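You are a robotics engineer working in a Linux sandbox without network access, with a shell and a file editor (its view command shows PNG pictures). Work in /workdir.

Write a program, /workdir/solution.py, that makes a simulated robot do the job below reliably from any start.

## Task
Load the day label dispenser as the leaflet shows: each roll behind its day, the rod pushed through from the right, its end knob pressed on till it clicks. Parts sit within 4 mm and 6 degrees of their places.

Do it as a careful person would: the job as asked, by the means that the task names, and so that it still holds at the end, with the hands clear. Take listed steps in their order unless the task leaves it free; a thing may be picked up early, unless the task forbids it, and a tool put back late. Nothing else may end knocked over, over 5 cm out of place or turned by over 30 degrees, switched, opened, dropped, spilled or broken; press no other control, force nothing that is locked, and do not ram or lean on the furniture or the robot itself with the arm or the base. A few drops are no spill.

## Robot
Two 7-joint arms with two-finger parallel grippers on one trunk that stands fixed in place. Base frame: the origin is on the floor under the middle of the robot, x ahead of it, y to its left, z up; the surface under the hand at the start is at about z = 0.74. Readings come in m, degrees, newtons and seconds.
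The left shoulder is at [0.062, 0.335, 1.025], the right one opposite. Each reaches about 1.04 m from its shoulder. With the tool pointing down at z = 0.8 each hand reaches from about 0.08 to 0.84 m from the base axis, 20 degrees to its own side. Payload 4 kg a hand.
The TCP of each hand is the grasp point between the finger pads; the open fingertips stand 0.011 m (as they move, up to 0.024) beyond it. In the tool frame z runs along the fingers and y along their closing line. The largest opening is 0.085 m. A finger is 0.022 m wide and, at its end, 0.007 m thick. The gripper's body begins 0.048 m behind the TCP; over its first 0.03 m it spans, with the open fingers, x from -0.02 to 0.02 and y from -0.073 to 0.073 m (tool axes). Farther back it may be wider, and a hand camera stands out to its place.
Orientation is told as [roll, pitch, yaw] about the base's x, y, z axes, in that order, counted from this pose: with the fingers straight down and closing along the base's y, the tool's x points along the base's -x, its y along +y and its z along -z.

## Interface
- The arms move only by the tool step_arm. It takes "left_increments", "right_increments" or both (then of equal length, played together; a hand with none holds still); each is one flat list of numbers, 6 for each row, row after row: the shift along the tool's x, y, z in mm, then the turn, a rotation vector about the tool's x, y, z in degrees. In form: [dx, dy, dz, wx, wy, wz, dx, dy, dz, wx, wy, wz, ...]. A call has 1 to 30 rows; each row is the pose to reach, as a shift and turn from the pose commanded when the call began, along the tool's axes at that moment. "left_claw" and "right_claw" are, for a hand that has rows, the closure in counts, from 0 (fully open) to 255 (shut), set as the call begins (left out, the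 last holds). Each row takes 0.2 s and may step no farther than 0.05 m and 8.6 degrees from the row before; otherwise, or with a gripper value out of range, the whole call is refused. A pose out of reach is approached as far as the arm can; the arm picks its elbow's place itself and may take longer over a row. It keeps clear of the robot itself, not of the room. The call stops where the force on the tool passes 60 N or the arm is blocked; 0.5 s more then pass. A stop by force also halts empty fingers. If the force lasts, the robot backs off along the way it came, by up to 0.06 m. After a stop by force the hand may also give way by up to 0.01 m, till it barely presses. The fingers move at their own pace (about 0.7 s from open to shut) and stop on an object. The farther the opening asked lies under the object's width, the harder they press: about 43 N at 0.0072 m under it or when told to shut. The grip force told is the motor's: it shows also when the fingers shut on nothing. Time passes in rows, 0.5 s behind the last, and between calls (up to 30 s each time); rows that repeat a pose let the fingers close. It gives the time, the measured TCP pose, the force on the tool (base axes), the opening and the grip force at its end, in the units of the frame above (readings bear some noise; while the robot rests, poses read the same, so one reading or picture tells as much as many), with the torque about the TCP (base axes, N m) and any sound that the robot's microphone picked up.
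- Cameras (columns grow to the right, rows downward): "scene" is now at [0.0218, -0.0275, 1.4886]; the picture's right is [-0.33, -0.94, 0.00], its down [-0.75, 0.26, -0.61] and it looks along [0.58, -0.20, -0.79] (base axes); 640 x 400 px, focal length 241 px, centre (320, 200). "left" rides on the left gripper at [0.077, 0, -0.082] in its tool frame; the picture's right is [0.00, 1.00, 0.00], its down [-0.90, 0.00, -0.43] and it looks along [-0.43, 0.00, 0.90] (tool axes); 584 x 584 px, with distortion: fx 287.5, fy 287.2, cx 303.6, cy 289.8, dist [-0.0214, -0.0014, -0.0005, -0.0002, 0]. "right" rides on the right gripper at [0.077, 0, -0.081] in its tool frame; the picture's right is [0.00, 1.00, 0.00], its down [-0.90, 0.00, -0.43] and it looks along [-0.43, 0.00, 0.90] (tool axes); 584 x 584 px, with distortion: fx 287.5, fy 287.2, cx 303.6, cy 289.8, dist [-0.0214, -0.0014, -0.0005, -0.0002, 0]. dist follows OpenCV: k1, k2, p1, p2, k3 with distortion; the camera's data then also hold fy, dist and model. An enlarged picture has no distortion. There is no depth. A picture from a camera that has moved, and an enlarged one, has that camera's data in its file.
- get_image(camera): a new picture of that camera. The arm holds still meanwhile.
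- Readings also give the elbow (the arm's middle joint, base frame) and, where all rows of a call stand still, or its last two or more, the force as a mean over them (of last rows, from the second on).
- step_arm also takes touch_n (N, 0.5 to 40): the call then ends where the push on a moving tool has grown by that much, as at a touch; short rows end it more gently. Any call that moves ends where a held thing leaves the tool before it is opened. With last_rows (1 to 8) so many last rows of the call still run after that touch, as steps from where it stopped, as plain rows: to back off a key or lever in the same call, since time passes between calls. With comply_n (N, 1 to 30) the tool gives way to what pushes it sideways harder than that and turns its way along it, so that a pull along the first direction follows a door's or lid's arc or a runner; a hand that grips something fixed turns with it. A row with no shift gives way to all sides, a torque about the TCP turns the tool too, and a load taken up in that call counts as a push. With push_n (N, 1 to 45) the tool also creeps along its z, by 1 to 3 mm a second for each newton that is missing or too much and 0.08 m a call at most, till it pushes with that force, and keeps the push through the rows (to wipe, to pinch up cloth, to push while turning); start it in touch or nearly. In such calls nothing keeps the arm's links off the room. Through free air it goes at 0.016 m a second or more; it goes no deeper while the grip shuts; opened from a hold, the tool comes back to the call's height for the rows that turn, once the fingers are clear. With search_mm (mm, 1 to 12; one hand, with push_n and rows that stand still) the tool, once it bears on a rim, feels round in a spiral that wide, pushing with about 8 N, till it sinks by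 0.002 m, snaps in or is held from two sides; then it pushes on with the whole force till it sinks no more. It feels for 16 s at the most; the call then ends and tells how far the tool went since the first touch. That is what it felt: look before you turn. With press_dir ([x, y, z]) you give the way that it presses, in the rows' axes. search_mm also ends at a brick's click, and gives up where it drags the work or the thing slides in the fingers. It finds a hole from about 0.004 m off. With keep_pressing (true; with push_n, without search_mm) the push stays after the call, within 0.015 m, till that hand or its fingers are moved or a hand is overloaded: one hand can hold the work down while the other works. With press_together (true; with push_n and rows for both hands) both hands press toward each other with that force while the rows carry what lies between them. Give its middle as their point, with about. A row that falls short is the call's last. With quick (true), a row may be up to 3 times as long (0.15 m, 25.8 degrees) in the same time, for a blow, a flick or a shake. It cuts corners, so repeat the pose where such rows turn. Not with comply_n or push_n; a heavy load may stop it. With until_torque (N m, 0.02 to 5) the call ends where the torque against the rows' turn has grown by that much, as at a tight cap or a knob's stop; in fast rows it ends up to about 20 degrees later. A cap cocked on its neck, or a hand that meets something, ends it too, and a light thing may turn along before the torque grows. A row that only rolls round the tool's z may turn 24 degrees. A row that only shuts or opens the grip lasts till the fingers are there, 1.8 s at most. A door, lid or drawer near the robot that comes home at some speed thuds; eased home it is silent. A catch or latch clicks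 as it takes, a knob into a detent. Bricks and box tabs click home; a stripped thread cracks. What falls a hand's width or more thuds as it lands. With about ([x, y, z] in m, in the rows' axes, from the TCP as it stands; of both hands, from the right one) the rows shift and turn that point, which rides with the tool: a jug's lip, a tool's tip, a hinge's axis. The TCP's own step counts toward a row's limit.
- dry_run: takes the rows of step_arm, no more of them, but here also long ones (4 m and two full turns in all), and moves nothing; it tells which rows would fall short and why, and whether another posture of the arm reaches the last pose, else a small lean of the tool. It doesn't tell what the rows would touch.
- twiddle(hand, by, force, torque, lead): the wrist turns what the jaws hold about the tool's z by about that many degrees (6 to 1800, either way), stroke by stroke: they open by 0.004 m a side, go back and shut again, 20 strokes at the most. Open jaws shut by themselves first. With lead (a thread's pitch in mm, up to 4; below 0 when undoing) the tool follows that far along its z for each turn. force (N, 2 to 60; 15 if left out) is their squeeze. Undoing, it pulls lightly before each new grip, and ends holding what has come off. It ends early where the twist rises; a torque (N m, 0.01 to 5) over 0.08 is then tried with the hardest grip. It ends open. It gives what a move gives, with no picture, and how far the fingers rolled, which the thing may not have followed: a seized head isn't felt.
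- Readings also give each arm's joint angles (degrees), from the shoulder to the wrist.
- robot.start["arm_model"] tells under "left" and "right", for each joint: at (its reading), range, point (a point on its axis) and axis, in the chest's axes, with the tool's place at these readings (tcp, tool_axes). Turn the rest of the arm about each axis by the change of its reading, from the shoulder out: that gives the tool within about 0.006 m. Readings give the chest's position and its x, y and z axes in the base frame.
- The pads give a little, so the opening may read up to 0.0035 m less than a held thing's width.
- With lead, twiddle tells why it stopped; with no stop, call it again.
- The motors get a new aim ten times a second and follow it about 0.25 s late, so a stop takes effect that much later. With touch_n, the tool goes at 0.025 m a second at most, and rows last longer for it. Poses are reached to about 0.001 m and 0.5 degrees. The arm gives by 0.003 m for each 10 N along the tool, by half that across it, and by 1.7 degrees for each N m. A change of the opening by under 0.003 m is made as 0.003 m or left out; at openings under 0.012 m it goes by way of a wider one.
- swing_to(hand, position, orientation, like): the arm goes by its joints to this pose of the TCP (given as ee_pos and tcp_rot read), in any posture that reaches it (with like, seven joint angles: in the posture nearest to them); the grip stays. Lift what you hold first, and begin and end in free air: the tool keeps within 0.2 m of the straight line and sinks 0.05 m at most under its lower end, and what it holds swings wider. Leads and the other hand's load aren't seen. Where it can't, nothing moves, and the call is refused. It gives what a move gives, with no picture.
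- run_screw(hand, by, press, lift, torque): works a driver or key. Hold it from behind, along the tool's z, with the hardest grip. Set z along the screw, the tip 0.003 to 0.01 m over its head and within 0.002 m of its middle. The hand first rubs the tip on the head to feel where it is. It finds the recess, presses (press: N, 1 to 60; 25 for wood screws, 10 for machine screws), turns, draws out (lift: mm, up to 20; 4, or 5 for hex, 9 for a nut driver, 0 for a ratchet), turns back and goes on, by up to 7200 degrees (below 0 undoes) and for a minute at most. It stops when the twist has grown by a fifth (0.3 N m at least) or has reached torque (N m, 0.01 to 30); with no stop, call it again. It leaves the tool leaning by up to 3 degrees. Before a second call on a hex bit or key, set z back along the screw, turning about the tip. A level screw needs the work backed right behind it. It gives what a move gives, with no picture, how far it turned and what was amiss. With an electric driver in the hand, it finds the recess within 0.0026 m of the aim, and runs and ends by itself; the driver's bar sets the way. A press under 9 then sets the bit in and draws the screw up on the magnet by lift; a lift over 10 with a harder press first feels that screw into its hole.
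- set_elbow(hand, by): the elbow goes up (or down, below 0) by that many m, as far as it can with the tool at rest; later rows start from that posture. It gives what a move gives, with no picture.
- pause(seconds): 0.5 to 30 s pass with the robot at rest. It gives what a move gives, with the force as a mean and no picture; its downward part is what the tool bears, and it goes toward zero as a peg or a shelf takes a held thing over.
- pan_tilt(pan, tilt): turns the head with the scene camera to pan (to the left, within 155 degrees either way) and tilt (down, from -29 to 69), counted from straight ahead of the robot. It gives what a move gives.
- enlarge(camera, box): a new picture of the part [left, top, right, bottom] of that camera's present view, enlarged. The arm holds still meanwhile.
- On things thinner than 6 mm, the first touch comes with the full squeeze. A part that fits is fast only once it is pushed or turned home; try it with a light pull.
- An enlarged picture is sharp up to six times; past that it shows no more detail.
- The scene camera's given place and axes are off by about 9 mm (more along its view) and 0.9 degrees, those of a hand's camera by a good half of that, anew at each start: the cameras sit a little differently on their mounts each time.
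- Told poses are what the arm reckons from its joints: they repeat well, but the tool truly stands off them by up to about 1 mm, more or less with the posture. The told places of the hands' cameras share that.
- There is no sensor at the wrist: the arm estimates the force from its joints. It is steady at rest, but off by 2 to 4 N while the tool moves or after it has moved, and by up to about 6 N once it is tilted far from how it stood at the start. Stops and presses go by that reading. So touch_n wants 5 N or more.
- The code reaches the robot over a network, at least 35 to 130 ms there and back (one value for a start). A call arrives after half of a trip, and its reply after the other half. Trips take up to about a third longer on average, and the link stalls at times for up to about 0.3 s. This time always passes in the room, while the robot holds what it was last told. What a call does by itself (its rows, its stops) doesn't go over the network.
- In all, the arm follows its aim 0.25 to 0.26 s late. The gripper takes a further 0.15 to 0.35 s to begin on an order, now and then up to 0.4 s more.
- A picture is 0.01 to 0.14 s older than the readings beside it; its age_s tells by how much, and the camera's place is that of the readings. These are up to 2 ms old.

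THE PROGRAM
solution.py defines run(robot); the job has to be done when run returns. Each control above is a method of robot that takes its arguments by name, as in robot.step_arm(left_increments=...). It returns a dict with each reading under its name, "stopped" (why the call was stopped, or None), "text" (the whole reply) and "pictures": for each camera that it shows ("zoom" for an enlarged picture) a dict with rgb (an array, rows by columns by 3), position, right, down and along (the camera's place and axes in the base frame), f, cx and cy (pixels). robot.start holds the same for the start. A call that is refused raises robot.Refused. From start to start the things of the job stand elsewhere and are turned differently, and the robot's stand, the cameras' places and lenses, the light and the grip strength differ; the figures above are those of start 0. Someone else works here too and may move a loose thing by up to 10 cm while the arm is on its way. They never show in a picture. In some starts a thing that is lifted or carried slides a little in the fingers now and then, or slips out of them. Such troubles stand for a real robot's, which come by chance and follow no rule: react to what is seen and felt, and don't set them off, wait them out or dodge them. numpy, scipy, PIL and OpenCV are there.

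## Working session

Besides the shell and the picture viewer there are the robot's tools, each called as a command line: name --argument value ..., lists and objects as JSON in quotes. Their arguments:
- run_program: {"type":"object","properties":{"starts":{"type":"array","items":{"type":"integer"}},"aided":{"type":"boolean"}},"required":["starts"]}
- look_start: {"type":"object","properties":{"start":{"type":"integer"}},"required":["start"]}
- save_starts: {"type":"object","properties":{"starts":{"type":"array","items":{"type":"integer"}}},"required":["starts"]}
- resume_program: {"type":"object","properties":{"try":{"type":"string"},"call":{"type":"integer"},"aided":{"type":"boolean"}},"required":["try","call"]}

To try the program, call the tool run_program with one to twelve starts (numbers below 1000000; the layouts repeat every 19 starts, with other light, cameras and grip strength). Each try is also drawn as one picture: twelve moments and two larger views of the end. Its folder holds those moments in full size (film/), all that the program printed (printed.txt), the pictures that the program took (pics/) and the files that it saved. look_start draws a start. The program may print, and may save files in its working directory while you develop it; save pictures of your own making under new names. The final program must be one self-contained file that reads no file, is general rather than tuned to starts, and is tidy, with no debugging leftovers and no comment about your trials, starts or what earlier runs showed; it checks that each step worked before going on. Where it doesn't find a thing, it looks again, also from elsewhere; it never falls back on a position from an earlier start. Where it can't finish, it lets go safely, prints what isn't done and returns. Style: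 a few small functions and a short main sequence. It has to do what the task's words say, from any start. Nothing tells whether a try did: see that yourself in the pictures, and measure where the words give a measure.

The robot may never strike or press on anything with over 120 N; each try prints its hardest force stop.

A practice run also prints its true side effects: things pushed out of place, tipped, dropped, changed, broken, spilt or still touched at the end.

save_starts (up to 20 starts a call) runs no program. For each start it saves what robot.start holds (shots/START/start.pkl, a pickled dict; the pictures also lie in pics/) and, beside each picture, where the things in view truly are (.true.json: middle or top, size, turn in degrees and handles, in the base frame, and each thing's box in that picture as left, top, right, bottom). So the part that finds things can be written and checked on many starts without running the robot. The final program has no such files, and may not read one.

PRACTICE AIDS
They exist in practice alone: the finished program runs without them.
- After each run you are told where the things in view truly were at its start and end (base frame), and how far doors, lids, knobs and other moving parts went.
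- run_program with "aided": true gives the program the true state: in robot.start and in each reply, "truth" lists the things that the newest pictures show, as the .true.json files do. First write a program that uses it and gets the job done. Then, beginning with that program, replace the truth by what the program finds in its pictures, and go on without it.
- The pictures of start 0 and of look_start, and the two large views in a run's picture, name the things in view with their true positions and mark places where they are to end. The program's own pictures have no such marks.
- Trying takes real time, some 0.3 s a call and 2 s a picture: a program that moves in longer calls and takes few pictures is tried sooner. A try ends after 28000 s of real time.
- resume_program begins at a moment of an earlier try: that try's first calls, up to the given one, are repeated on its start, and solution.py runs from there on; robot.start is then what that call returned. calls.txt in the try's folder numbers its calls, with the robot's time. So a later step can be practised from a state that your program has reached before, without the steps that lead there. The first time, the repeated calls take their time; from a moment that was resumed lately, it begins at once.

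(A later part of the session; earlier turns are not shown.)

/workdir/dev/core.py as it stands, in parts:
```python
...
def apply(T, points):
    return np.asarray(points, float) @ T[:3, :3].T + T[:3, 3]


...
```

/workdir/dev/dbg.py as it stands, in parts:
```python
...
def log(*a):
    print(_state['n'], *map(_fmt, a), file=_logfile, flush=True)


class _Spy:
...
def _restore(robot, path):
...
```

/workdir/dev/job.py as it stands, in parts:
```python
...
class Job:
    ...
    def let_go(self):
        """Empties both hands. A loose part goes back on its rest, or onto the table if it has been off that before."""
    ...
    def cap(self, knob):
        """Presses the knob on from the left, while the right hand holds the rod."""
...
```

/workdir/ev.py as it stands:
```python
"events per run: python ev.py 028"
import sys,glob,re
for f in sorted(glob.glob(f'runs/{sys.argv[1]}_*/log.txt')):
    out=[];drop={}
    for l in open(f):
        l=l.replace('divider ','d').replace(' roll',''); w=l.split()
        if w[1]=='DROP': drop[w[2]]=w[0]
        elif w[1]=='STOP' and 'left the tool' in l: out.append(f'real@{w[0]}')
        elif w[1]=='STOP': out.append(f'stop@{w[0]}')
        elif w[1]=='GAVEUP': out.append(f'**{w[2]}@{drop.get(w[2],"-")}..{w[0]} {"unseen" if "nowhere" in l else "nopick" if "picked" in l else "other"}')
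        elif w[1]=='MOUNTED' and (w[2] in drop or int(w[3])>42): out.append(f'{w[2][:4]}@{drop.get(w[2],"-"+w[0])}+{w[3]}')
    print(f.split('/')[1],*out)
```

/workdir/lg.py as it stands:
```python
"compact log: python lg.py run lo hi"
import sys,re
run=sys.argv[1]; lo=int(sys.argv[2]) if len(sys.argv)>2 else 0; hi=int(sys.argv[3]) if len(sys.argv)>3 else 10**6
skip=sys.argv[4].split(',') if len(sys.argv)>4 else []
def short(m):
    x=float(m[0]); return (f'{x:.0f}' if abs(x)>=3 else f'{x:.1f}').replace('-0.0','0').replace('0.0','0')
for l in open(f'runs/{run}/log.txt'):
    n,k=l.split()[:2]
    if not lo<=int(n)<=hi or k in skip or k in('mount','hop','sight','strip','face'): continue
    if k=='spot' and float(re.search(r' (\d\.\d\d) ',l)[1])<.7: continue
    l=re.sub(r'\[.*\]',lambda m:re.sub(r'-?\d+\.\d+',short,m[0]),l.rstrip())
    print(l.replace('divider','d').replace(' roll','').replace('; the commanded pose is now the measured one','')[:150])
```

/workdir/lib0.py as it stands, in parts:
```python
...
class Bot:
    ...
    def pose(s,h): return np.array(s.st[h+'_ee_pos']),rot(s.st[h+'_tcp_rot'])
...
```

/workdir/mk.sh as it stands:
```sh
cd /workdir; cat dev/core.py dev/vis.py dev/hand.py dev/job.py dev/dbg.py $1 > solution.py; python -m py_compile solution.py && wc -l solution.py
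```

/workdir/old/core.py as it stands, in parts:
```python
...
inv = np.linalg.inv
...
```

run_program --starts '[0,1,2,3,4,5,9,10,11,13]' --aided true

```text
start 0: the program ran to its end; ended at 666 s after 408 calls; force stops 0; side effects: none; picture: runs/030_start0/film.png
truly, at the start (base frame, m): label dispenser middle [0.562, -0.042, 0.768], turned -94.0 degrees; roll divider middle [0.457, -0.3, 0.786], turned -86.0 degrees; roll divider middle [0.46, -0.342, 0.786], turned -86.0 degrees; roll divider middle [0.463, -0.384, 0.786], turned -86.0 degrees; roll divider middle [0.466, -0.426, 0.786], turned -86.0 degrees; roll divider middle [0.469, -0.468, 0.786], turned -86.0 degrees; roll divider middle [0.472, -0.51, 0.786], turned -86.0 degrees; monday label roll middle [0.412, 0.025, 0.773], turned -88.0 degrees; tuesday label roll middle [0.393, -0.142, 0.773], turned -88.0 degrees; wednesday label roll middle [0.432, 0.192, 0.773], turned -88.0 degrees; thursday label roll middle [0.399, -0.086, 0.773], turned -88.0 degrees; friday label roll middle [0.425, 0.136, 0.773], turned -88.0 degrees; saturday label roll middle [0.406, -0.031, 0.773], turned -88.0 degrees; sunday label roll middle [0.419, 0.08, 0.773], turned -88.0 degrees; dispenser rod middle [0.719, -0.187, 0.767], turned -172.0 degrees; end knob middle [0.676, 0.178, 0.76], turned -26.0 degrees
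truly, at the end (base frame, m): label dispenser middle [0.561, -0.039, 0.768], turned -94.0 degrees; roll divider middle [0.576, 0.038, 0.788], turned -94.0 degrees; roll divider middle [0.573, 0.008, 0.788], turned -94.0 degrees; roll divider middle [0.571, -0.023, 0.788], turned -94.0 degrees; roll divider middle [0.566, -0.116, 0.788], turned -94.0 degrees; monday label roll middle [0.575, 0.054, 0.776], turned -4.0 degrees; tuesday label roll middle [0.575, 0.024, 0.775], turned 174.0 degrees; wednesday label roll middle [0.571, -0.008, 0.776], turned -4.0 degrees; thursday label roll middle [0.57, -0.038, 0.776], turned -4.0 degrees; friday label roll middle [0.568, -0.07, 0.776], turned -5.0 degrees; saturday label roll middle [0.566, -0.1, 0.776], turned -4.0 degrees; sunday label roll middle [0.565, -0.132, 0.776], turned -2.0 degrees; dispenser rod middle [0.57, -0.047, 0.777], turned 176.0 degrees; end knob middle [0.579, 0.087, 0.777], turned -4.0 degrees; divider stand middle [0.464, -0.405, 0.751], turned -86.0 degrees

start 1: the program ran to its end; ended at 601 s after 387 calls; force stops 0; side effects: none; picture: runs/030_start1/film.png
truly, at the start (base frame, m): label dispenser middle [0.65, 0.094, 0.768], turned -101.0 degrees; roll divider middle [0.6, -0.152, 0.786], turned -98.0 degrees; roll divider middle [0.594, -0.194, 0.786], turned -98.0 degrees; roll divider middle [0.588, -0.235, 0.786], turned -98.0 degrees; roll divider middle [0.582, -0.277, 0.786], turned -98.0 degrees; roll divider middle [0.576, -0.319, 0.786], turned -98.0 degrees; roll divider middle [0.571, -0.36, 0.786], turned -98.0 degrees; monday label roll middle [0.513, 0.107, 0.773], turned -88.0 degrees; tuesday label roll middle [0.511, -0.061, 0.773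], turned -88.0 degrees; wednesday label roll middle [0.516, 0.275, 0.773], turned -89.0 degrees; thursday label roll middle [0.512, -0.005, 0.773], turned -89.0 degrees; friday label roll middle [0.515, 0.219, 0.773], turned -88.0 degrees; saturday label roll middle [0.513, 0.051, 0.773], turned -88.0 degrees; sunday label roll middle [0.514, 0.163, 0.773], turned -89.0 degrees; dispenser rod middle [0.724, -0.183, 0.767], turned -158.0 degrees; end knob middle [0.728, 0.311, 0.76], turned -26.0 degrees
truly, at the end (base frame, m): label dispenser middle [0.65, 0.094, 0.768], turned -101.0 degrees; roll divider middle [0.675, 0.169, 0.788], turned -101.0 degrees; roll divider middle [0.669, 0.138, 0.788], turned -101.0 degrees; roll divider middle [0.663, 0.108, 0.788], turned -101.0 degrees; roll divider middle [0.657, 0.077, 0.788], turned -101.0 degrees; roll divider middle [0.65, 0.047, 0.788], turned -101.0 degrees; roll divider middle [0.644, 0.017, 0.788], turned -101.0 degrees; monday label roll middle [0.679, 0.184, 0.776], turned 169.0 degrees; tuesday label roll middle [0.671, 0.153, 0.776], turned -12.0 degrees; wednesday label roll middle [0.666, 0.123, 0.776], turned 168.0 degrees; thursday label roll middle [0.66, 0.092, 0.776], turned 168.0 degrees; friday label roll middle [0.655, 0.062, 0.776], turned 169.0 degrees; saturday label roll middle [0.647, 0.031, 0.776], turned 169.0 degrees; sunday label roll middle [0.644, 0.001, 0.776], turned 170.0 degrees; dispenser rod middle [0.658, 0.085, 0.777], turned -11.0 degrees; end knob middle [0.684, 0.216, 0.777], turned -11.0 degrees

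start 2: the program ran to its end; ended at 801 s after 516 calls; force stops 0; side effects: none; picture: runs/030_start2/film.png
truly, at the start (base frame, m): label dispenser middle [0.608, 0.096, 0.768], turned -93.0 degrees; roll divider middle [0.534, -0.094, 0.786], turned -97.0 degrees; roll divider middle [0.528, -0.136, 0.786], turned -97.0 degrees; roll divider middle [0.523, -0.177, 0.786], turned -97.0 degrees; roll divider middle [0.517, -0.219, 0.786], turned -97.0 degrees; roll divider middle [0.512, -0.261, 0.786], turned -97.0 degrees; roll divider middle [0.506, -0.302, 0.786], turned -97.0 degrees; monday label roll middle [0.463, 0.159, 0.773], turned -87.0 degrees; tuesday label roll middle [0.459, -0.009, 0.773], turned -89.0 degrees; wednesday label roll middle [0.468, 0.327, 0.773], turned -89.0 degrees; thursday label roll middle [0.46, 0.047, 0.773], turned -89.0 degrees; friday label roll middle [0.466, 0.271, 0.773], turned -87.0 degrees; saturday label roll middle [0.462, 0.103, 0.773], turned -87.0 degrees; sunday label roll middle [0.465, 0.215, 0.773], turned -89.0 degrees; dispenser rod middle [0.729, -0.228, 0.767], turned 178.0 degrees; end knob middle [0.754, 0.254, 0.76], turned -6.0 degrees
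truly, at the end (base frame, m): label dispenser middle [0.609, 0.099, 0.768], turned -94.0 degrees; roll divider middle [0.623, 0.176, 0.788], turned -94.0 degrees; roll divider middle [0.622, 0.145, 0.788], turned -94.0 degrees; roll divider middle [0.62, 0.114, 0.788], turned -94.0 degrees; roll divider middle [0.617, 0.083, 0.788], turned -93.0 degrees; roll divider middle [0.615, 0.052, 0.788], turned -94.0 degrees; roll divider middle [0.613, 0.021, 0.788], turned -93.0 degrees; monday label roll middle [0.622, 0.192, 0.776], turned -3.0 degrees; tuesday label roll middle [0.62, 0.162, 0.776], turned -4.0 degrees; wednesday label roll middle [0.621, 0.129, 0.776], turned 176.0 degrees; thursday label roll middle [0.62, 0.099, 0.776], turned -3.0 degrees; friday label roll middle [0.617, 0.068, 0.776], turned 176.0 degrees; saturday label roll middle [0.615, 0.037, 0.776], turned 176.0 degrees; sunday label roll middle [0.614, 0.006, 0.776], turned 177.0 degrees; dispenser rod middle [0.618, 0.091, 0.777], turned 176.0 degrees; end knob middle [0.626, 0.225, 0.777], turned -3.0 degrees

start 3: the program ran to its end; ended at 658 s after 414 calls; force stops 0; side effects: none; picture: runs/030_start3/film.png
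truly, at the start (base frame, m): label dispenser middle [0.61, 0.026, 0.768], turned -92.0 degrees; roll divider middle [0.515, -0.191, 0.786], turned -96.0 degrees; roll divider middle [0.511, -0.232, 0.786], turned -96.0 degrees; roll divider middle [0.506, -0.274, 0.786], turned -96.0 degrees; roll divider middle [0.502, -0.316, 0.786], turned -96.0 degrees; roll divider middle [0.498, -0.358, 0.786], turned -96.0 degrees; roll divider middle [0.494, -0.4, 0.786], turned -96.0 degrees; monday label roll middle [0.419, 0.07, 0.773], turned -86.0 degrees; tuesday label roll middle [0.444, -0.096, 0.773], turned -86.0 degrees; wednesday label roll middle [0.394, 0.236, 0.773], turned -86.0 degrees; thursday label roll middle [0.436, -0.041, 0.773], turned -86.0 degrees; friday label roll middle [0.402, 0.181, 0.773], turned -86.0 degrees; saturday label roll middle [0.427, 0.014, 0.773], turned -86.0 degrees; sunday label roll middle [0.411, 0.125, 0.773], turned -86.0 degrees; dispenser rod middle [0.638, -0.277, 0.767], turned -171.0 degrees; end knob middle [0.537, 0.19, 0.76], turned -10.0 degrees
truly, at the end (base frame, m): label dispenser middle [0.607, 0.032, 0.768], turned -97.0 degrees; roll divider middle [0.628, 0.108, 0.788], turned -97.0 degrees; roll divider middle [0.623, 0.077, 0.788], turned -97.0 degrees; roll divider middle [0.619, 0.047, 0.788], turned -97.0 degrees; roll divider middle [0.615, 0.016, 0.788], turned -97.0 degrees; roll divider middle [0.607, -0.046, 0.788], turned -97.0 degrees; roll divider middle [0.611, -0.015, 0.788], turned -97.0 degrees; monday label roll middle [0.629, 0.122, 0.776], turned -7.0 degrees; tuesday label roll middle [0.625, 0.093, 0.775], turned 170.0 degrees; wednesday label roll middle [0.62, 0.062, 0.776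], turned -8.0 degrees; thursday label roll middle [0.617, 0.031, 0.776], turned 172.0 degrees; friday label roll middle [0.614, 0.0, 0.776], turned 173.0 degrees; saturday label roll middle [0.608, -0.031, 0.776], turned -8.0 degrees; sunday label roll middle [0.603, -0.062, 0.776], turned -7.0 degrees; dispenser rod middle [0.616, 0.023, 0.777], turned 173.0 degrees; end knob middle [0.633, 0.156, 0.777], turned -7.0 degrees

start 4: the program ran to its end; ended at 621 s after 395 calls; force stops 0; side effects: none; picture: runs/030_start4/film.png
truly, at the start (base frame, m): label dispenser middle [0.649, -0.075, 0.768], turned -95.0 degrees; roll divider middle [0.602, -0.265, 0.786], turned -71.0 degrees; roll divider middle [0.616, -0.305, 0.786], turned -71.0 degrees; roll divider middle [0.63, -0.344, 0.786], turned -71.0 degrees; roll divider middle [0.643, -0.384, 0.786], turned -71.0 degrees; roll divider middle [0.657, -0.424, 0.786], turned -71.0 degrees; roll divider middle [0.671, -0.463, 0.786], turned -71.0 degrees; monday label roll middle [0.49, 0.023, 0.773], turned -88.0 degrees; tuesday label roll middle [0.491, -0.145, 0.773], turned -88.0 degrees; wednesday label roll middle [0.489, 0.191, 0.773], turned -89.0 degrees; thursday label roll middle [0.49, -0.089, 0.773], turned -89.0 degrees; friday label roll middle [0.489, 0.135, 0.773], turned -88.0 degrees; saturday label roll middle [0.49, -0.033, 0.773], turned -88.0 degrees; sunday label roll middle [0.49, 0.079, 0.773], turned -89.0 degrees; dispenser rod middle [0.784, -0.349, 0.767], turned -170.0 degrees; end knob middle [0.617, 0.224, 0.76], turned -27.0 degrees
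truly, at the end (base frame, m): label dispenser middle [0.648, -0.07, 0.768], turned -94.0 degrees; roll divider middle [0.652, -0.147, 0.788], turned -94.0 degrees; roll divider middle [0.664, 0.007, 0.788], turned -94.0 degrees; roll divider middle [0.662, -0.024, 0.788], turned -94.0 degrees; roll divider middle [0.657, -0.086, 0.788], turned -95.0 degrees; roll divider middle [0.654, -0.117, 0.788], turned -95.0 degrees; monday label roll middle [0.663, 0.023, 0.776], turned -3.0 degrees; tuesday label roll middle [0.665, -0.008, 0.776], turned 176.0 degrees; wednesday label roll middle [0.662, -0.041, 0.776], turned 176.0 degrees; thursday label roll middle [0.658, -0.071, 0.776], turned 176.0 degrees; friday label roll middle [0.656, -0.101, 0.776], turned 175.0 degrees; saturday label roll middle [0.655, -0.131, 0.776], turned 176.0 degrees; sunday label roll middle [0.651, -0.163, 0.776], turned 176.0 degrees; dispenser rod middle [0.657, -0.079, 0.777], turned -4.0 degrees; end knob middle [0.668, 0.055, 0.777], turned -4.0 degrees; divider stand middle [0.636, -0.363, 0.751], turned -71.0 degrees

start 5: the program ran to its end; ended at 817 s after 476 calls; force stops 0; side effects: none; picture: runs/030_start5/film.png
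truly, at the start (base frame, m): label dispenser middle [0.589, 0.196, 0.768], turned -87.0 degrees; roll divider middle [0.511, -0.097, 0.786], turned -99.0 degrees; roll divider middle [0.504, -0.138, 0.786], turned -99.0 degrees; roll divider middle [0.497, -0.18, 0.786], turned -99.0 degrees; roll divider middle [0.491, -0.221, 0.786], turned -99.0 degrees; roll divider middle [0.484, -0.263, 0.786], turned -99.0 degrees; roll divider middle [0.478, -0.304, 0.786], turned -99.0 degrees; monday label roll middle [0.417, 0.234, 0.773], turned 0.0 degrees; tuesday label roll middle [0.436, 0.067, 0.773], turned 0.0 degrees; wednesday label roll middle [0.397, 0.401, 0.773], turned 0.0 degrees; thursday label roll middle [0.43, 0.123, 0.773], turned 0.0 degrees; friday label roll middle [0.404, 0.345, 0.773], turned 0.0 degrees; saturday label roll middle [0.423, 0.178, 0.773], turned 0.0 degrees; sunday label roll middle [0.41, 0.289, 0.773], turned 0.0 degrees; dispenser rod middle [0.637, -0.154, 0.767], turned 162.0 degrees; end knob middle [0.563, 0.364, 0.76], turned -35.0 degrees
truly, at the end (base frame, m): label dispenser middle [0.586, 0.218, 0.768], turned -87.0 degrees; roll divider middle [0.592, 0.296, 0.788], turned -87.0 degrees; roll divider middle [0.594, 0.265, 0.788], turned -87.0 degrees; roll divider middle [0.595, 0.234, 0.788], turned -87.0 degrees; roll divider middle [0.597, 0.203, 0.788], turned -87.0 degrees; roll divider middle [0.598, 0.172, 0.788], turned -87.0 degrees; roll divider middle [0.6, 0.141, 0.788], turned -87.0 degrees; monday label roll middle [0.591, 0.311, 0.776], turned -177.0 degrees; tuesday label roll middle [0.592, 0.28, 0.776], turned -177.0 degrees; wednesday label roll middle [0.595, 0.249, 0.776], turned -177.0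 degrees; thursday label roll middle [0.596, 0.219, 0.776], turned -177.0 degrees; friday label roll middle [0.598, 0.187, 0.776], turned -177.0 degrees; saturday label roll middle [0.6, 0.156, 0.776], turned -177.0 degrees; sunday label roll middle [0.603, 0.126, 0.776], turned -177.0 degrees; dispenser rod middle [0.596, 0.211, 0.777], turned -177.0 degrees; end knob middle [0.588, 0.344, 0.777], turned 4.0 degrees

start 9: the program ran to its end; ended at 652 s after 415 calls; force stops 0; side effects: none; picture: runs/030_start9/film.png
truly, at the start (base frame, m): label dispenser middle [0.536, 0.175, 0.768], turned -95.0 degrees; roll divider middle [0.525, 0.0, 0.786], turned -100.0 degrees; roll divider middle [0.518, -0.041, 0.786], turned -100.0 degrees; roll divider middle [0.511, -0.082, 0.786], turned -100.0 degrees; roll divider middle [0.504, -0.124, 0.786], turned -100.0 degrees; roll divider middle [0.496, -0.165, 0.786], turned -100.0 degrees; roll divider middle [0.489, -0.206, 0.786], turned -100.0 degrees; monday label roll middle [0.403, 0.267, 0.773], turned 0.0 degrees; tuesday label roll middle [0.399, 0.099, 0.773], turned 0.0 degrees; wednesday label roll middle [0.408, 0.435, 0.773], turned 0.0 degrees; thursday label roll middle [0.4, 0.155, 0.773], turned 0.0 degrees; friday label roll middle [0.407, 0.379, 0.773], turned 0.0 degrees; saturday label roll middle [0.402, 0.211, 0.773], turned 0.0 degrees; sunday label roll middle [0.405, 0.323, 0.773], turned 0.0 degrees; dispenser rod middle [0.669, -0.048, 0.767], turned 174.0 degrees; end knob middle [0.589, 0.398, 0.76], turned -2.0 degrees
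truly, at the end (base frame, m): label dispenser middle [0.536, 0.18, 0.768], turned -95.0 degrees; roll divider middle [0.552, 0.256, 0.788], turned -95.0 degrees; roll divider middle [0.54, 0.102, 0.788], turned -95.0 degrees; roll divider middle [0.549, 0.226, 0.788], turned -95.0 degrees; roll divider middle [0.547, 0.194, 0.788], turned -95.0 degrees; roll divider middle [0.544, 0.164, 0.788], turned -95.0 degrees; roll divider middle [0.542, 0.133, 0.788], turned -95.0 degrees; monday label roll middle [0.552, 0.272, 0.776], turned -5.0 degrees; tuesday label roll middle [0.549, 0.241, 0.776], turned -5.0 degrees; wednesday label roll middle [0.547, 0.209, 0.776], turned -5.0 degrees; thursday label roll middle [0.547, 0.178, 0.776], turned 175.0 degrees; friday label roll middle [0.544, 0.148, 0.776], turned 175.0 degrees; saturday label roll middle [0.543, 0.117, 0.776], turned 175.0 degrees; sunday label roll middle [0.539, 0.086, 0.776], turned 176.0 degrees; dispenser rod middle [0.545, 0.171, 0.777], turned 175.0 degrees; end knob middle [0.556, 0.305, 0.777], turned -4.0 degrees

start 10: the program ran to its end; ended at 637 s after 394 calls; force stops 0; side effects: none; picture: runs/030_start10/film.png
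truly, at the start (base frame, m): label dispenser middle [0.605, 0.03, 0.768], turned -88.0 degrees; roll divider middle [0.603, -0.193, 0.786], turned -94.0 degrees; roll divider middle [0.6, -0.235, 0.786], turned -94.0 degrees; roll divider middle [0.597, -0.277, 0.786], turned -94.0 degrees; roll divider middle [0.595, -0.319, 0.786], turned -94.0 degrees; roll divider middle [0.592, -0.361, 0.786], turned -94.0 degrees; roll divider middle [0.589, -0.403, 0.786], turned -94.0 degrees; monday label roll middle [0.452, 0.141, 0.773], turned -86.0 degrees; tuesday label roll middle [0.479, -0.024, 0.773], turned -86.0 degrees; wednesday label roll middle [0.426, 0.307, 0.773], turned -86.0 degrees; thursday label roll middle [0.47, 0.031, 0.773], turned -86.0 degrees; friday label roll middle [0.434, 0.252, 0.773], turned -86.0 degrees; saturday label roll middle [0.461, 0.086, 0.773], turned -86.0 degrees; sunday label roll middle [0.443, 0.197, 0.773], turned -86.0 degrees; dispenser rod middle [0.69, -0.316, 0.767], turned 180.0 degrees; end knob middle [0.571, 0.254, 0.76], turned -26.0 degrees
truly, at the end (base frame, m): label dispenser middle [0.604, 0.035, 0.768], turned -88.0 degrees; roll divider middle [0.61, 0.113, 0.788], turned -88.0 degrees; roll divider middle [0.611, 0.082, 0.788], turned -88.0 degrees; roll divider middle [0.612, 0.05, 0.788], turned -88.0 degrees; roll divider middle [0.616, -0.042, 0.788], turned -87.0 degrees; monday label roll middle [0.61, 0.128, 0.775], turned 176.0 degrees; tuesday label roll middle [0.611, 0.098, 0.776], turned 2.0 degrees; wednesday label roll middle [0.612, 0.066, 0.776], turned 2.0 degrees; thursday label roll middle [0.613, 0.035, 0.776], turned 2.0 degrees; friday label roll middle [0.614, 0.004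, 0.776], turned 1.0 degrees; saturday label roll middle [0.613, -0.028, 0.776], turned 2.0 degrees; sunday label roll middle [0.614, -0.059, 0.776], turned 2.0 degrees; dispenser rod middle [0.613, 0.023, 0.777], turned -178.0 degrees; end knob middle [0.605, 0.19, 0.753], turned 88.0 degrees; divider stand middle [0.596, -0.298, 0.751], turned -94.0 degrees; knob rest middle [0.57, 0.255, 0.745], turned -116.0 degrees

start 11: the program ran to its end; ended at 1031 s after 656 calls; force stops 0; side effects: none; picture: runs/030_start11/film.png
truly, at the start (base frame, m): label dispenser middle [0.592, 0.182, 0.768], turned -100.0 degrees; roll divider middle [0.561, -0.079, 0.786], turned -116.0 degrees; roll divider middle [0.542, -0.117, 0.786], turned -116.0 degrees; roll divider middle [0.524, -0.154, 0.786], turned -116.0 degrees; roll divider middle [0.505, -0.192, 0.786], turned -116.0 degrees; roll divider middle [0.487, -0.23, 0.786], turned -116.0 degrees; roll divider middle [0.468, -0.268, 0.786], turned -116.0 degrees; monday label roll middle [0.428, 0.215, 0.773], turned 0.0 degrees; tuesday label roll middle [0.425, 0.047, 0.773], turned 0.0 degrees; wednesday label roll middle [0.431, 0.383, 0.773], turned 0.0 degrees; thursday label roll middle [0.426, 0.103, 0.773], turned 0.0 degrees; friday label roll middle [0.43, 0.327, 0.773], turned 0.0 degrees; saturday label roll middle [0.427, 0.159, 0.773], turned 0.0 degrees; sunday label roll middle [0.429, 0.271, 0.773], turned 0.0 degrees; dispenser rod middle [0.694, -0.127, 0.767], turned -170.0 degrees; end knob middle [0.685, 0.414, 0.76], turned 3.0 degrees
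truly, at the end (base frame, m): label dispenser middle [0.593, 0.185, 0.768], turned -99.0 degrees; roll divider middle [0.615, 0.26, 0.788], turned -99.0 degrees; roll divider middle [0.61, 0.23, 0.788], turned -99.0 degrees; roll divider middle [0.605, 0.199, 0.788], turned -99.0 degrees; roll divider middle [0.6, 0.169, 0.788], turned -99.0 degrees; roll divider middle [0.595, 0.138, 0.788], turned -99.0 degrees; roll divider middle [0.59, 0.107, 0.788], turned -100.0 degrees; monday label roll middle [0.616, 0.275, 0.776], turned -9.0 degrees; tuesday label roll middle [0.612, 0.246, 0.776], turned -9.0 degrees; wednesday label roll middle [0.607, 0.215, 0.776], turned -10.0 degrees; thursday label roll middle [0.6, 0.183, 0.776], turned -9.0 degrees; friday label roll middle [0.599, 0.153, 0.776], turned 170.0 degrees; saturday label roll middle [0.593, 0.123, 0.776], turned 172.0 degrees; sunday label roll middle [0.588, 0.091, 0.776], turned 169.0 degrees; dispenser rod middle [0.599, 0.161, 0.777], turned 169.0 degrees; end knob middle [0.433, -0.058, 0.752], turned 90.0 degrees
Stopped: the knob doesn't go into its place. Not in place: knob.

start 13: the program ran to its end; ended at 666 s after 425 calls; force stops 0; side effects: none; picture: runs/030_start13/film.png
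truly, at the start (base frame, m): label dispenser middle [0.57, 0.064, 0.768], turned -84.0 degrees; roll divider middle [0.507, -0.105, 0.786], turned -92.0 degrees; roll divider middle [0.505, -0.147, 0.786], turned -92.0 degrees; roll divider middle [0.503, -0.189, 0.786], turned -92.0 degrees; roll divider middle [0.502, -0.231, 0.786], turned -92.0 degrees; roll divider middle [0.5, -0.273, 0.786], turned -92.0 degrees; roll divider middle [0.498, -0.315, 0.786], turned -92.0 degrees; monday label roll middle [0.4, 0.205, 0.773], turned -86.0 degrees; tuesday label roll middle [0.417, 0.038, 0.773], turned -86.0 degrees; wednesday label roll middle [0.382, 0.372, 0.773], turned -86.0 degrees; thursday label roll middle [0.411, 0.094, 0.773], turned -86.0 degrees; friday label roll middle [0.388, 0.317, 0.773], turned -86.0 degrees; saturday label roll middle [0.406, 0.15, 0.773], turned -86.0 degrees; sunday label roll middle [0.394, 0.261, 0.773], turned -86.0 degrees; dispenser rod middle [0.614, -0.224, 0.767], turned -167.0 degrees; end knob middle [0.509, 0.321, 0.76], turned 12.0 degrees
truly, at the end (base frame, m): label dispenser middle [0.571, 0.063, 0.768], turned -76.0 degrees; roll divider middle [0.561, 0.141, 0.788], turned -75.0 degrees; roll divider middle [0.599, -0.009, 0.788], turned -76.0 degrees; roll divider middle [0.568, 0.111, 0.788], turned -76.0 degrees; roll divider middle [0.576, 0.081, 0.788], turned -76.0 degrees; roll divider middle [0.584, 0.05, 0.788], turned -76.0 degrees; roll divider middle [0.592, 0.02, 0.788], turned -76.0 degrees; monday label roll middle [0.557, 0.155, 0.776], turned -165.0 degrees; tuesday label roll middle [0.565, 0.126, 0.776], turned -166.0 degrees; wednesday label roll middle [0.571, 0.096, 0.776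], turned 14.0 degrees; thursday label roll middle [0.58, 0.066, 0.776], turned -166.0 degrees; friday label roll middle [0.587, 0.035, 0.776], turned -166.0 degrees; saturday label roll middle [0.595, 0.005, 0.776], turned -166.0 degrees; sunday label roll middle [0.602, -0.025, 0.776], turned -166.0 degrees; dispenser rod middle [0.582, 0.058, 0.777], turned -166.0 degrees; end knob middle [0.548, 0.187, 0.777], turned 14.0 degrees
```

```bash
cd /workdir; python ev.py 030; echo; python lg.py 030_start10 340 500; echo; python lg.py 030_start11 350 700
```

```text
030_start0
030_start1
030_start10
030_start11
030_start13
030_start2 real@79 real@299
030_start3
030_start4
030_start5
030_start9

340 reach rod [0 -0.3 1.0 -0.1 0.1 -0.1]
341 grip 22.9
346 reach dispenser [0 0.5 0.2 0.2 0 0.1]
347 grip 74.1
348 held rod 0.84 22.9 [-1.0 -0.7 1.4 -0.2 0 -0.2]
349 bush 1.00 [0.3 0 -0.5 0 0 0]
353 rod [0 0] -0.26
357 choose knob False [left 24 6] [571 254 760 0 0 -26]
362 hover knob left 24 5.7 0.91 [571 255 761 0 0 -26] [0.2 0.6 0.8 0 0 0.1]
364 reach knob [-0.1 -0.4 0.6 0 -0.2 0]
365 grip 23.6
370 reach rod [-0.8 -0.5 0.2 0 -0.1 -0.1]
371 grip 22.3
372 held knob 0.94 23.6 [-0.6 -0.3 0.5 -0.1 0 0.2]
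373 TRUE rod off [0.1 -5 -1.5] at [613 24 777] -178.0 90 22.3
374 touch [0 0] 0.08
387 SOUND heard: snap
387 press 13 True
389 SOUND heard: pop

352 rod [0 0] 0.09
356 choose knob False [left 24 7] [684 415 760 0 0 3]
361 hover knob left 24 6.7 0.94 [684 415 760 0 0 3] [0.3 -0.1 0.3 0 0 -0.2]
363 reach knob [-0.3 -0.7 1.1 0.2 0.2 -0.2]
364 grip 23.8
369 reach rod [-0.1 0.2 0.8 0 0 -0.1]
370 grip 22.3
371 held knob 0.92 23.8 [-0.9 -0.3 1.1 -0.3 0 0.5]
372 TRUE rod off [-0.9 -6 -1.3] at [600 173 777] 170.0 90 22.3
373 touch [0 0] 0.07
391 press 18 False
403 spot knob 1.00 [682 415 757 -3 100 2.1]
407 study knob 0.97 [683 415 761 -2.9 107 2.5]
407 choose knob True [left 24 7] [683 415 761 -2.9 107 2.5]
412 reach knob [-0.3 -0.1 0.2 -0.1 0 0.1]
413 grip 23.8
418 reach rod [0.3 -0.3 0.1 0.1 0 0.1]
419 grip 22.3
420 held knob 0.93 23.8 [-0.7 1.3 2.0 9 -0.1 0.4]
423 touch [0 0] 3.8
441 press 18 False
442 TRUE rod off [-0.5 -8 -1.6] at [600 169 777] 171.0 90 22.3
457 study knob 1.00 [585 394 752 -84 -84 -57]
457 choose knob True [left 24 7] [585 394 752 -84 -84 -57]
462 reach knob [0.4 0 -0.2 0 0 -0.1]
463 grip 23.8
468 reach rod [-0.1 0.1 0.8 -0.1 -0.2 0.1]
469 grip 22.3
470 held knob 0.91 23.8 [-0.7 0.9 2.3 -0.1 0 -0.1]
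471 TRUE rod off [-1.3 -11 -1.7] at [600 168 777] 170.0 90 22.3
472 touch [0 0] 0.20
490 press 18 False
503 spot knob 1.00 [416 -87 751 44 43 -83]
507 study knob 0.97 [417 -86 751 46 45 -82]
507 choose knob True [left 24 6] [417 -86 751 46 45 -82]
513 reach knob [0 0.4 0.7 0.1 -0.1 0.2]
514 grip 24.1
519 reach rod [-0.3 -0.5 0.4 0.1 0.1 -0.2]
520 grip 22.3
521 held knob 0.93 24.1 [-0.3 2.4 4 10 -0.1 0.2]
522 TRUE knob off [0.6 -3 -3] at [627 324 776] 84.0 100 24.1
524 touch [0 0] 3.8
542 press 18 False
555 spot knob 0.95 [422 -89 747 75 -65 60]
559 study knob 0.91 [425 -89 751 70 70 -69]
559 choose knob True [left 24 6] [425 -89 751 70 70 -69]
565 reach knob [-0.8 0.1 0.6 0 0.1 -0.2]
566 grip 24.1
571 reach rod [-0.1 -0.3 0 0.2 0.3 -0.1]
572 grip 22.3
573 held knob 0.91 24.1 [-1.5 2.9 2.7 10 0.1 -0.2]
576 touch [0 0] 3.0
594 press 18 False
607 spot knob 1.00 [421 -78 751 -20 -18 -88]
611 study knob 0.99 [422 -78 751 -19 -19 -89]
611 choose knob True [left 24 6] [422 -78 751 -19 -19 -89]
617 reach knob [-0.2 -0.1 0.2 0.3 0 0.2]
618 grip 23.8
623 reach rod [0.8 -0.3 0.2 0 -0.1 0.2]
624 grip 22.3
625 held knob 0.92 23.8 [-0.3 2.6 4 10 -0.1 0.2]
628 touch [0 0] 3.6
646 press 18 False
```

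```bash
cd /workdir; ls runs/030_start10 runs/030_start10/film; sed -n 365,400p runs/030_start10/calls.txt; for s in 0 1 2 3 4 5 9 13; do echo == $s; grep -E "rod|knob|touch|press|SOUND|bush" runs/030_start$s/log.txt | grep -vE "spot|choose|hover" | tail -12 | cut -c1-130; done
```

```text
runs/030_start10:
calls.txt
film
film.png
log.txt
pics
printed.txt
solution.py
state068.pkl
state089.pkl
state109.pkl
state129.pkl
state149.pkl
state169.pkl
state189.pkl
state211.pkl
state232.pkl
state253.pkl
state273.pkl
state293.pkl
state313.pkl
state333.pkl
state357.pkl
truth.txt

runs/030_start10/film:
00_0s.png
01_35s.png
02_83s.png
03_107s.png
04_135s.png
05_174s.png
06_220s.png
07_273s.png
08_340s.png
09_424s.png
10_524s.png
11_637s.png
365 596.0 s step_arm
366 597.2 s step_arm
367 599.4 s step_arm
368 602.8 s step_arm
369 603.6 s step_arm
370 605.6 s step_arm
371 607.5 s step_arm
372 607.6 s enlarge
373 609.4 s step_arm
374 612.5 s step_arm
375 613.3 s step_arm
376 614.0 s step_arm
377 614.8 s step_arm
378 615.6 s step_arm
379 616.4 s step_arm
380 617.2 s step_arm
381 618.0 s step_arm
382 619.0 s step_arm
383 619.8 s step_arm
384 620.6 s step_arm
385 621.4 s step_arm
386 622.1 s step_arm
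387 622.9 s step_arm
388 624.5 s step_arm
389 625.7 s step_arm
390 627.1 s step_arm
391 628.3 s step_arm
392 629.7 s step_arm
393 633.1 s step_arm
394 636.5 s step_arm
== 0
356 reach rod [-0.35 -0.07 0.25 0.06 0.10 -0.10]
364 held rod 0.86 22.8 [-0.79 -0.62 -0.20 0.15 0.00 0.01]
365 bush 1.00 [-1.35 0.00 1.08 0.00 0.00 0.00]
369 rod [0 0] 0.25
380 reach knob [-0.77 0.49 0.96 0.10 -0.10 -0.21]
386 reach rod [0.25 -0.04 -0.06 0.01 -0.20 0.23]
388 held knob 0.93 23.7 [0.36 0.50 -0.35 0.22 -0.00 -0.09]
391 touch [0 0] 0.53
401 SOUND heard: snap
401 press 10 True
== 1
335 reach rod [-0.45 -0.23 -0.00 0.17 -0.04 -0.13]
343 held rod 0.88 22.3 [0.17 -1.25 0.84 -0.04 -0.00 0.09]
344 bush 1.00 [-0.25 0.00 -0.06 0.00 0.00 -0.00]
348 rod [0 0] 0.07
359 reach knob [0.05 -0.09 -0.01 0.10 -0.20 -0.04]
365 reach rod [0.11 0.21 1.11 -0.08 -0.20 0.05]
367 held knob 0.94 23.6 [-0.39 0.26 0.54 0.11 0.01 -0.02]
370 touch [0 0] 1.7
380 SOUND heard: snap
380 press 10 True
== 2
299 SOUND heard: thud
464 reach rod [-0.59 0.39 1.08 0.03 0.30 -0.15]
472 held rod 0.88 22.8 [-0.99 -1.08 0.58 -0.21 -0.00 -0.13]
473 bush 1.00 [0.15 0.00 -0.20 0.00 0.00 -0.00]
477 rod [0 0] -0.51
488 reach knob [-0.48 0.00 -0.10 0.10 0.00 0.22]
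494 reach rod [0.01 -0.58 -0.08 -0.05 -0.20 0.12]
496 held knob 0.94 23.6 [-0.52 -0.04 -0.35 0.17 0.02 -0.04]
498 touch [0 0] 0.37
509 SOUND heard: snap
509 press 11 True
== 3
361 reach rod [-0.50 -0.08 0.18 -0.11 -0.10 -0.02]
369 held rod 0.85 22.8 [-0.19 -0.33 0.59 -1.09 -0.00 -0.14]
370 bush 1.00 [0.23 0.00 -0.64 0.00 -0.00 0.00]
374 rod [0 0] -0.11
385 reach knob [-0.05 -0.03 0.43 -0.00 0.20 0.06]
391 reach rod [-0.01 0.18 0.32 0.02 -0.20 0.03]
393 held knob 0.93 23.8 [-0.39 0.25 0.28 0.08 -0.00 -0.07]
395 touch [0 0] 0.04
407 SOUND heard: snap
407 press 12 True
== 4
339 reach rod [-0.04 0.12 1.07 0.05 -0.07 0.06]
347 held rod 0.92 22.8 [-0.60 -1.18 -0.03 -0.21 -0.00 -0.12]
348 bush 1.00 [1.14 0.00 -0.34 0.00 0.00 -0.00]
352 rod [0 0] -0.19
363 reach knob [-0.01 -0.25 0.42 -0.10 -0.20 0.10]
369 reach rod [0.12 0.25 0.38 -0.07 0.20 0.27]
371 held knob 0.94 23.6 [-0.32 0.19 -0.32 -0.03 -0.01 -0.04]
373 touch [0 0] 0.45
388 SOUND heard: snap
388 press 15 True
== 5
425 reach rod [0.47 0.20 0.59 0.18 -0.10 -0.04]
433 held rod 0.97 22.7 [-0.06 -0.96 0.50 -0.14 0.00 -0.03]
434 bush 1.00 [0.08 -0.00 0.86 0.00 0.00 0.00]
438 rod [0 0] -0.45
449 reach knob [-0.31 0.06 0.21 0.10 -0.20 -0.11]
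455 reach rod [0.18 -0.07 0.39 -0.24 -0.10 -0.09]
457 held knob 0.94 23.5 [0.30 -0.08 0.22 0.12 -0.00 0.13]
460 touch [0 0] 0.88
469 SOUND heard: snap
469 press 9 True
== 9
371 reach rod [0.11 -0.21 0.15 0.02 -0.10 -0.16]
373 held knob 0.95 23.5 [0.40 1.6 2.0 9.8 -0.00 0.20]
374 TRUE rod off [-0.76 -4.5 0.41] at [545.0 169.0 778.0] 175.0 90 22.4
376 touch [0 0] 4.5
379 touch [0 -1.30] 4.6
382 touch [0 1.30] 4.3
385 touch [-1.30 0] 4.1
388 touch [1.30 0] 4.3
391 touch [-1.30 -1.30] 4.2
394 touch [-1.30 1.30] 3.8
408 SOUND heard: snap
408 press 14 True
== 13
372 reach rod [-0.55 -0.67 1.01 -0.13 -0.10 -0.29]
380 held rod 0.93 22.8 [0.56 -0.37 -0.13 -0.05 0.00 0.15]
381 bush 1.00 [0.11 -0.00 0.59 0.00 0.00 0.00]
385 rod [0 0] 0.46
396 reach knob [-0.02 0.18 0.17 -0.00 0.20 0.09]
402 reach rod [0.11 -0.02 0.33 0.07 0.10 0.15]
404 held knob 0.93 23.6 [0.45 0.01 0.34 0.13 0.00 -0.04]
407 touch [0 0] 0.76
418 SOUND heard: snap
418 press 11 True
```

View /workdir/runs/030_start10/film.png

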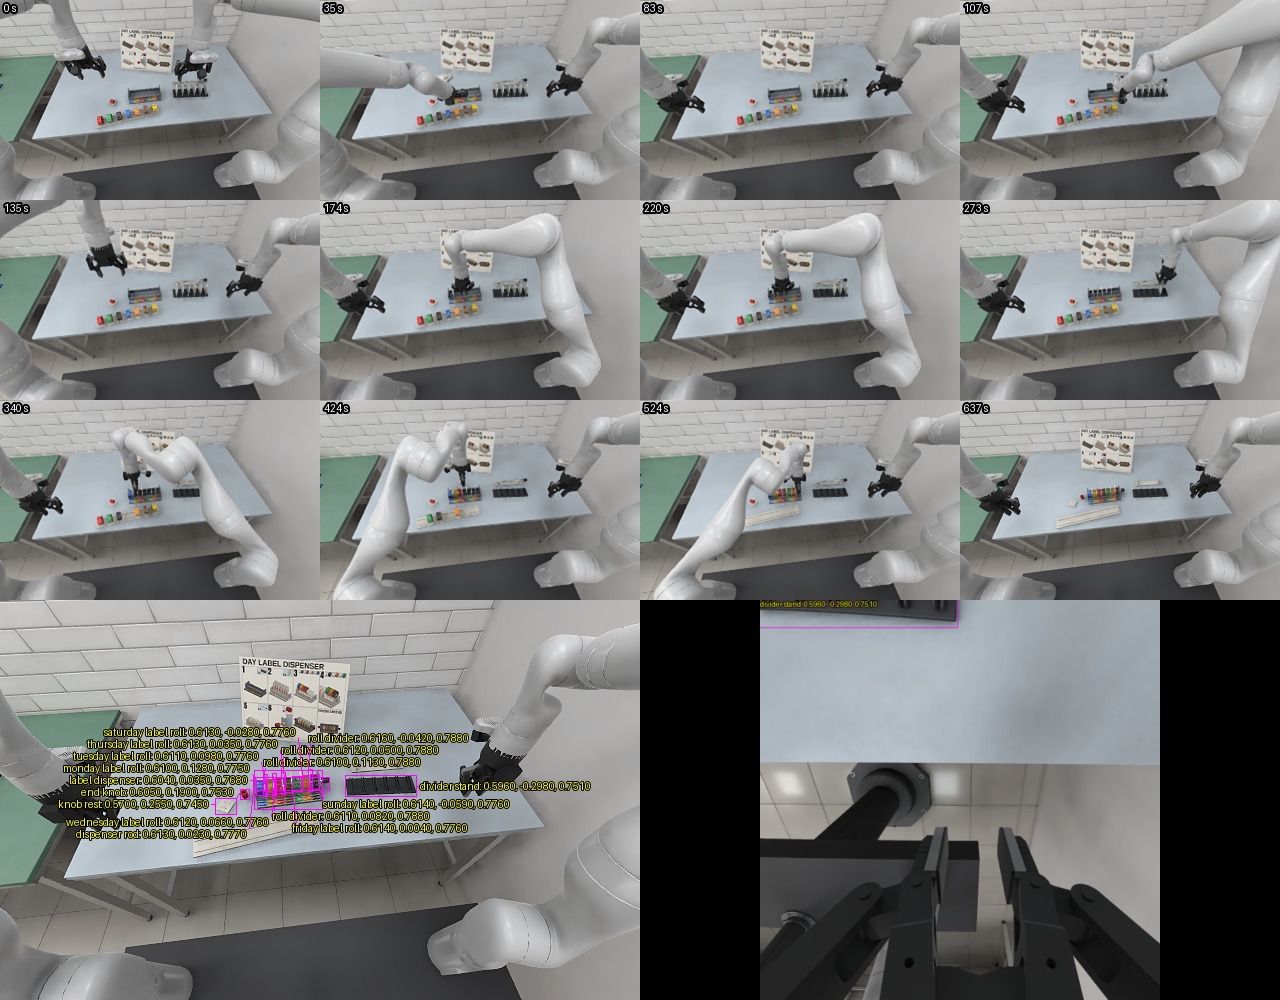

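```bash
cd /workdir; ls runs/030_start11/*.pkl | tail -3; cat dev/t.py; python lg.py 030_start11 325 356; python lg.py 030_start10 330 357
cat > dev/t.py <<'EOF'


def _tr(r, job):
    out = []
    for t in r.get('truth', []):
        if t['name'] in ('dispenser rod', 'end knob', 'label dispenser'):
            out.append((t['name'][-4:], apply(inv(job.base), 1000 * np.array(t['centre'])), t['tilt']))
    return out


_pinch = Job.pinch


def _p(self, way, distance):
    r = _pinch(self, way, distance)
    log('pinch', distance, [apply(inv(self.base), h.pose[:3, 3]) for h in self.hands], [np.array(r[h.name + '_wrist_force']) @ self.base[:3, :3] for h in self.hands], [r[h.name + '_gripper_force'] for h in self.hands], _tr(r, self))
    return r


Job.pinch = _p


def run(robot):
    job = _restore(_Spy(robot), STATE)
    job.cap(job.knob)
    job.let_go()
STATE = '/workdir/runs/030_start11/state356.pkl'
EOF
sh mk.sh dev/t.py
```

```text
runs/030_start11/state312.pkl
runs/030_start11/state332.pkl
runs/030_start11/state356.pkl
def _run(robot):
    h = Hand(robot, 'right'); h.other = Hand(robot, 'left')
    def say(t):
        r = robot.pause(seconds=0.5); print(t, np.round(h.pose[:3,3],1), r['right_wrist_force'], r['right_wrist_torque'], r['right_opening'])
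    say('start')
    P = h.pose.copy()
    for z in (5, 10, 15, 20, 40, 80):
        h.move(shift(z=z) @ P, step=10); say(z)
    h.move(shift(z=80) @ P @ turn(z=30), step=10); say('turned')
    h.move(shift(z=130) @ P @ turn(z=30), step=40); say('up')
    h.move(shift(z=20) @ P, step=20); say('down')
    h.move(P, step=2, touch_n=7); say('set')
328 lower Sunday -0.38 [0 0.1 11 -0.1 0 0.3]
332 check Sunday 0.90 [0.2 0.2 0 0.8 0 0.9]
332 choose rod False [right 23 32] [715 -246 767 0 0 10]
337 hover rod right 23 32.0 0.91 [715 -245 766 0 0 10] [0.7 0.7 -1.1 0 0 0.1]
339 reach rod [-0.7 -0.2 -0.7 0.3 0.2 -0.1]
340 grip 22.7
345 reach dispenser [0.2 0.3 0.2 0.1 0.2 -0.2]
346 grip 74.2
347 held rod 0.86 22.7 [-0.1 0.1 0.8 0 0 0.1]
348 bush 1.00 [0.9 0 0.2 0 0 0]
352 rod [0 0] 0.09
356 choose knob False [left 24 7] [684 415 760 0 0 3]
333 check Sunday 0.91 [-0.1 -2.1 0 -4 0 -0.5]
333 choose rod False [right 23 32] [691 -436 767 0 0 0]
338 hover rod right 23 31.8 0.91 [690 -434 766 0 0 0] [-0.6 1.4 -1.7 0 0 0]
340 reach rod [0 -0.3 1.0 -0.1 0.1 -0.1]
341 grip 22.9
346 reach dispenser [0 0.5 0.2 0.2 0 0.1]
347 grip 74.1
348 held rod 0.84 22.9 [-1.0 -0.7 1.4 -0.2 0 -0.2]
349 bush 1.00 [0.3 0 -0.5 0 0 0]
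353 rod [0 0] -0.26
357 choose knob False [left 24 6] [571 254 760 0 0 -26]
1407 solution.py
```

resume_program --try "030_start11" --call 356 --aided true

```text
start 11: the program ran to its end; ended at 632 s after 48 calls; force stops 0; side effects: none; picture: runs/031_start11/film.png
truly, at the start (base frame, m): label dispenser middle [0.592, 0.182, 0.768], turned -100.0 degrees; roll divider middle [0.561, -0.079, 0.786], turned -116.0 degrees; roll divider middle [0.542, -0.117, 0.786], turned -116.0 degrees; roll divider middle [0.524, -0.154, 0.786], turned -116.0 degrees; roll divider middle [0.505, -0.192, 0.786], turned -116.0 degrees; roll divider middle [0.487, -0.23, 0.786], turned -116.0 degrees; roll divider middle [0.468, -0.268, 0.786], turned -116.0 degrees; monday label roll middle [0.428, 0.215, 0.773], turned 0.0 degrees; tuesday label roll middle [0.425, 0.047, 0.773], turned 0.0 degrees; wednesday label roll middle [0.431, 0.383, 0.773], turned 0.0 degrees; thursday label roll middle [0.426, 0.103, 0.773], turned 0.0 degrees; friday label roll middle [0.43, 0.327, 0.773], turned 0.0 degrees; saturday label roll middle [0.427, 0.159, 0.773], turned 0.0 degrees; sunday label roll middle [0.429, 0.271, 0.773], turned 0.0 degrees; dispenser rod middle [0.694, -0.127, 0.767], turned -170.0 degrees; end knob middle [0.685, 0.414, 0.76], turned 3.0 degrees
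truly, at the end (base frame, m): label dispenser middle [0.593, 0.186, 0.768], turned -100.0 degrees; roll divider middle [0.614, 0.261, 0.788], turned -99.0 degrees; roll divider middle [0.61, 0.23, 0.788], turned -99.0 degrees; roll divider middle [0.604, 0.2, 0.788], turned -100.0 degrees; roll divider middle [0.6, 0.169, 0.788], turned -100.0 degrees; roll divider middle [0.594, 0.138, 0.788], turned -100.0 degrees; roll divider middle [0.589, 0.108, 0.788], turned -100.0 degrees; monday label roll middle [0.616, 0.275, 0.776], turned -10.0 degrees; tuesday label roll middle [0.611, 0.246, 0.776], turned -9.0 degrees; wednesday label roll middle [0.606, 0.215, 0.776], turned -11.0 degrees; thursday label roll middle [0.599, 0.183, 0.776], turned -10.0 degrees; friday label roll middle [0.598, 0.153, 0.776], turned 170.0 degrees; saturday label roll middle [0.592, 0.123, 0.775], turned 165.0 degrees; sunday label roll middle [0.587, 0.092, 0.776], turned 169.0 degrees; dispenser rod middle [0.6, 0.171, 0.777], turned 170.0 degrees; end knob middle [0.683, 0.414, 0.76], turned 4.0 degrees
```

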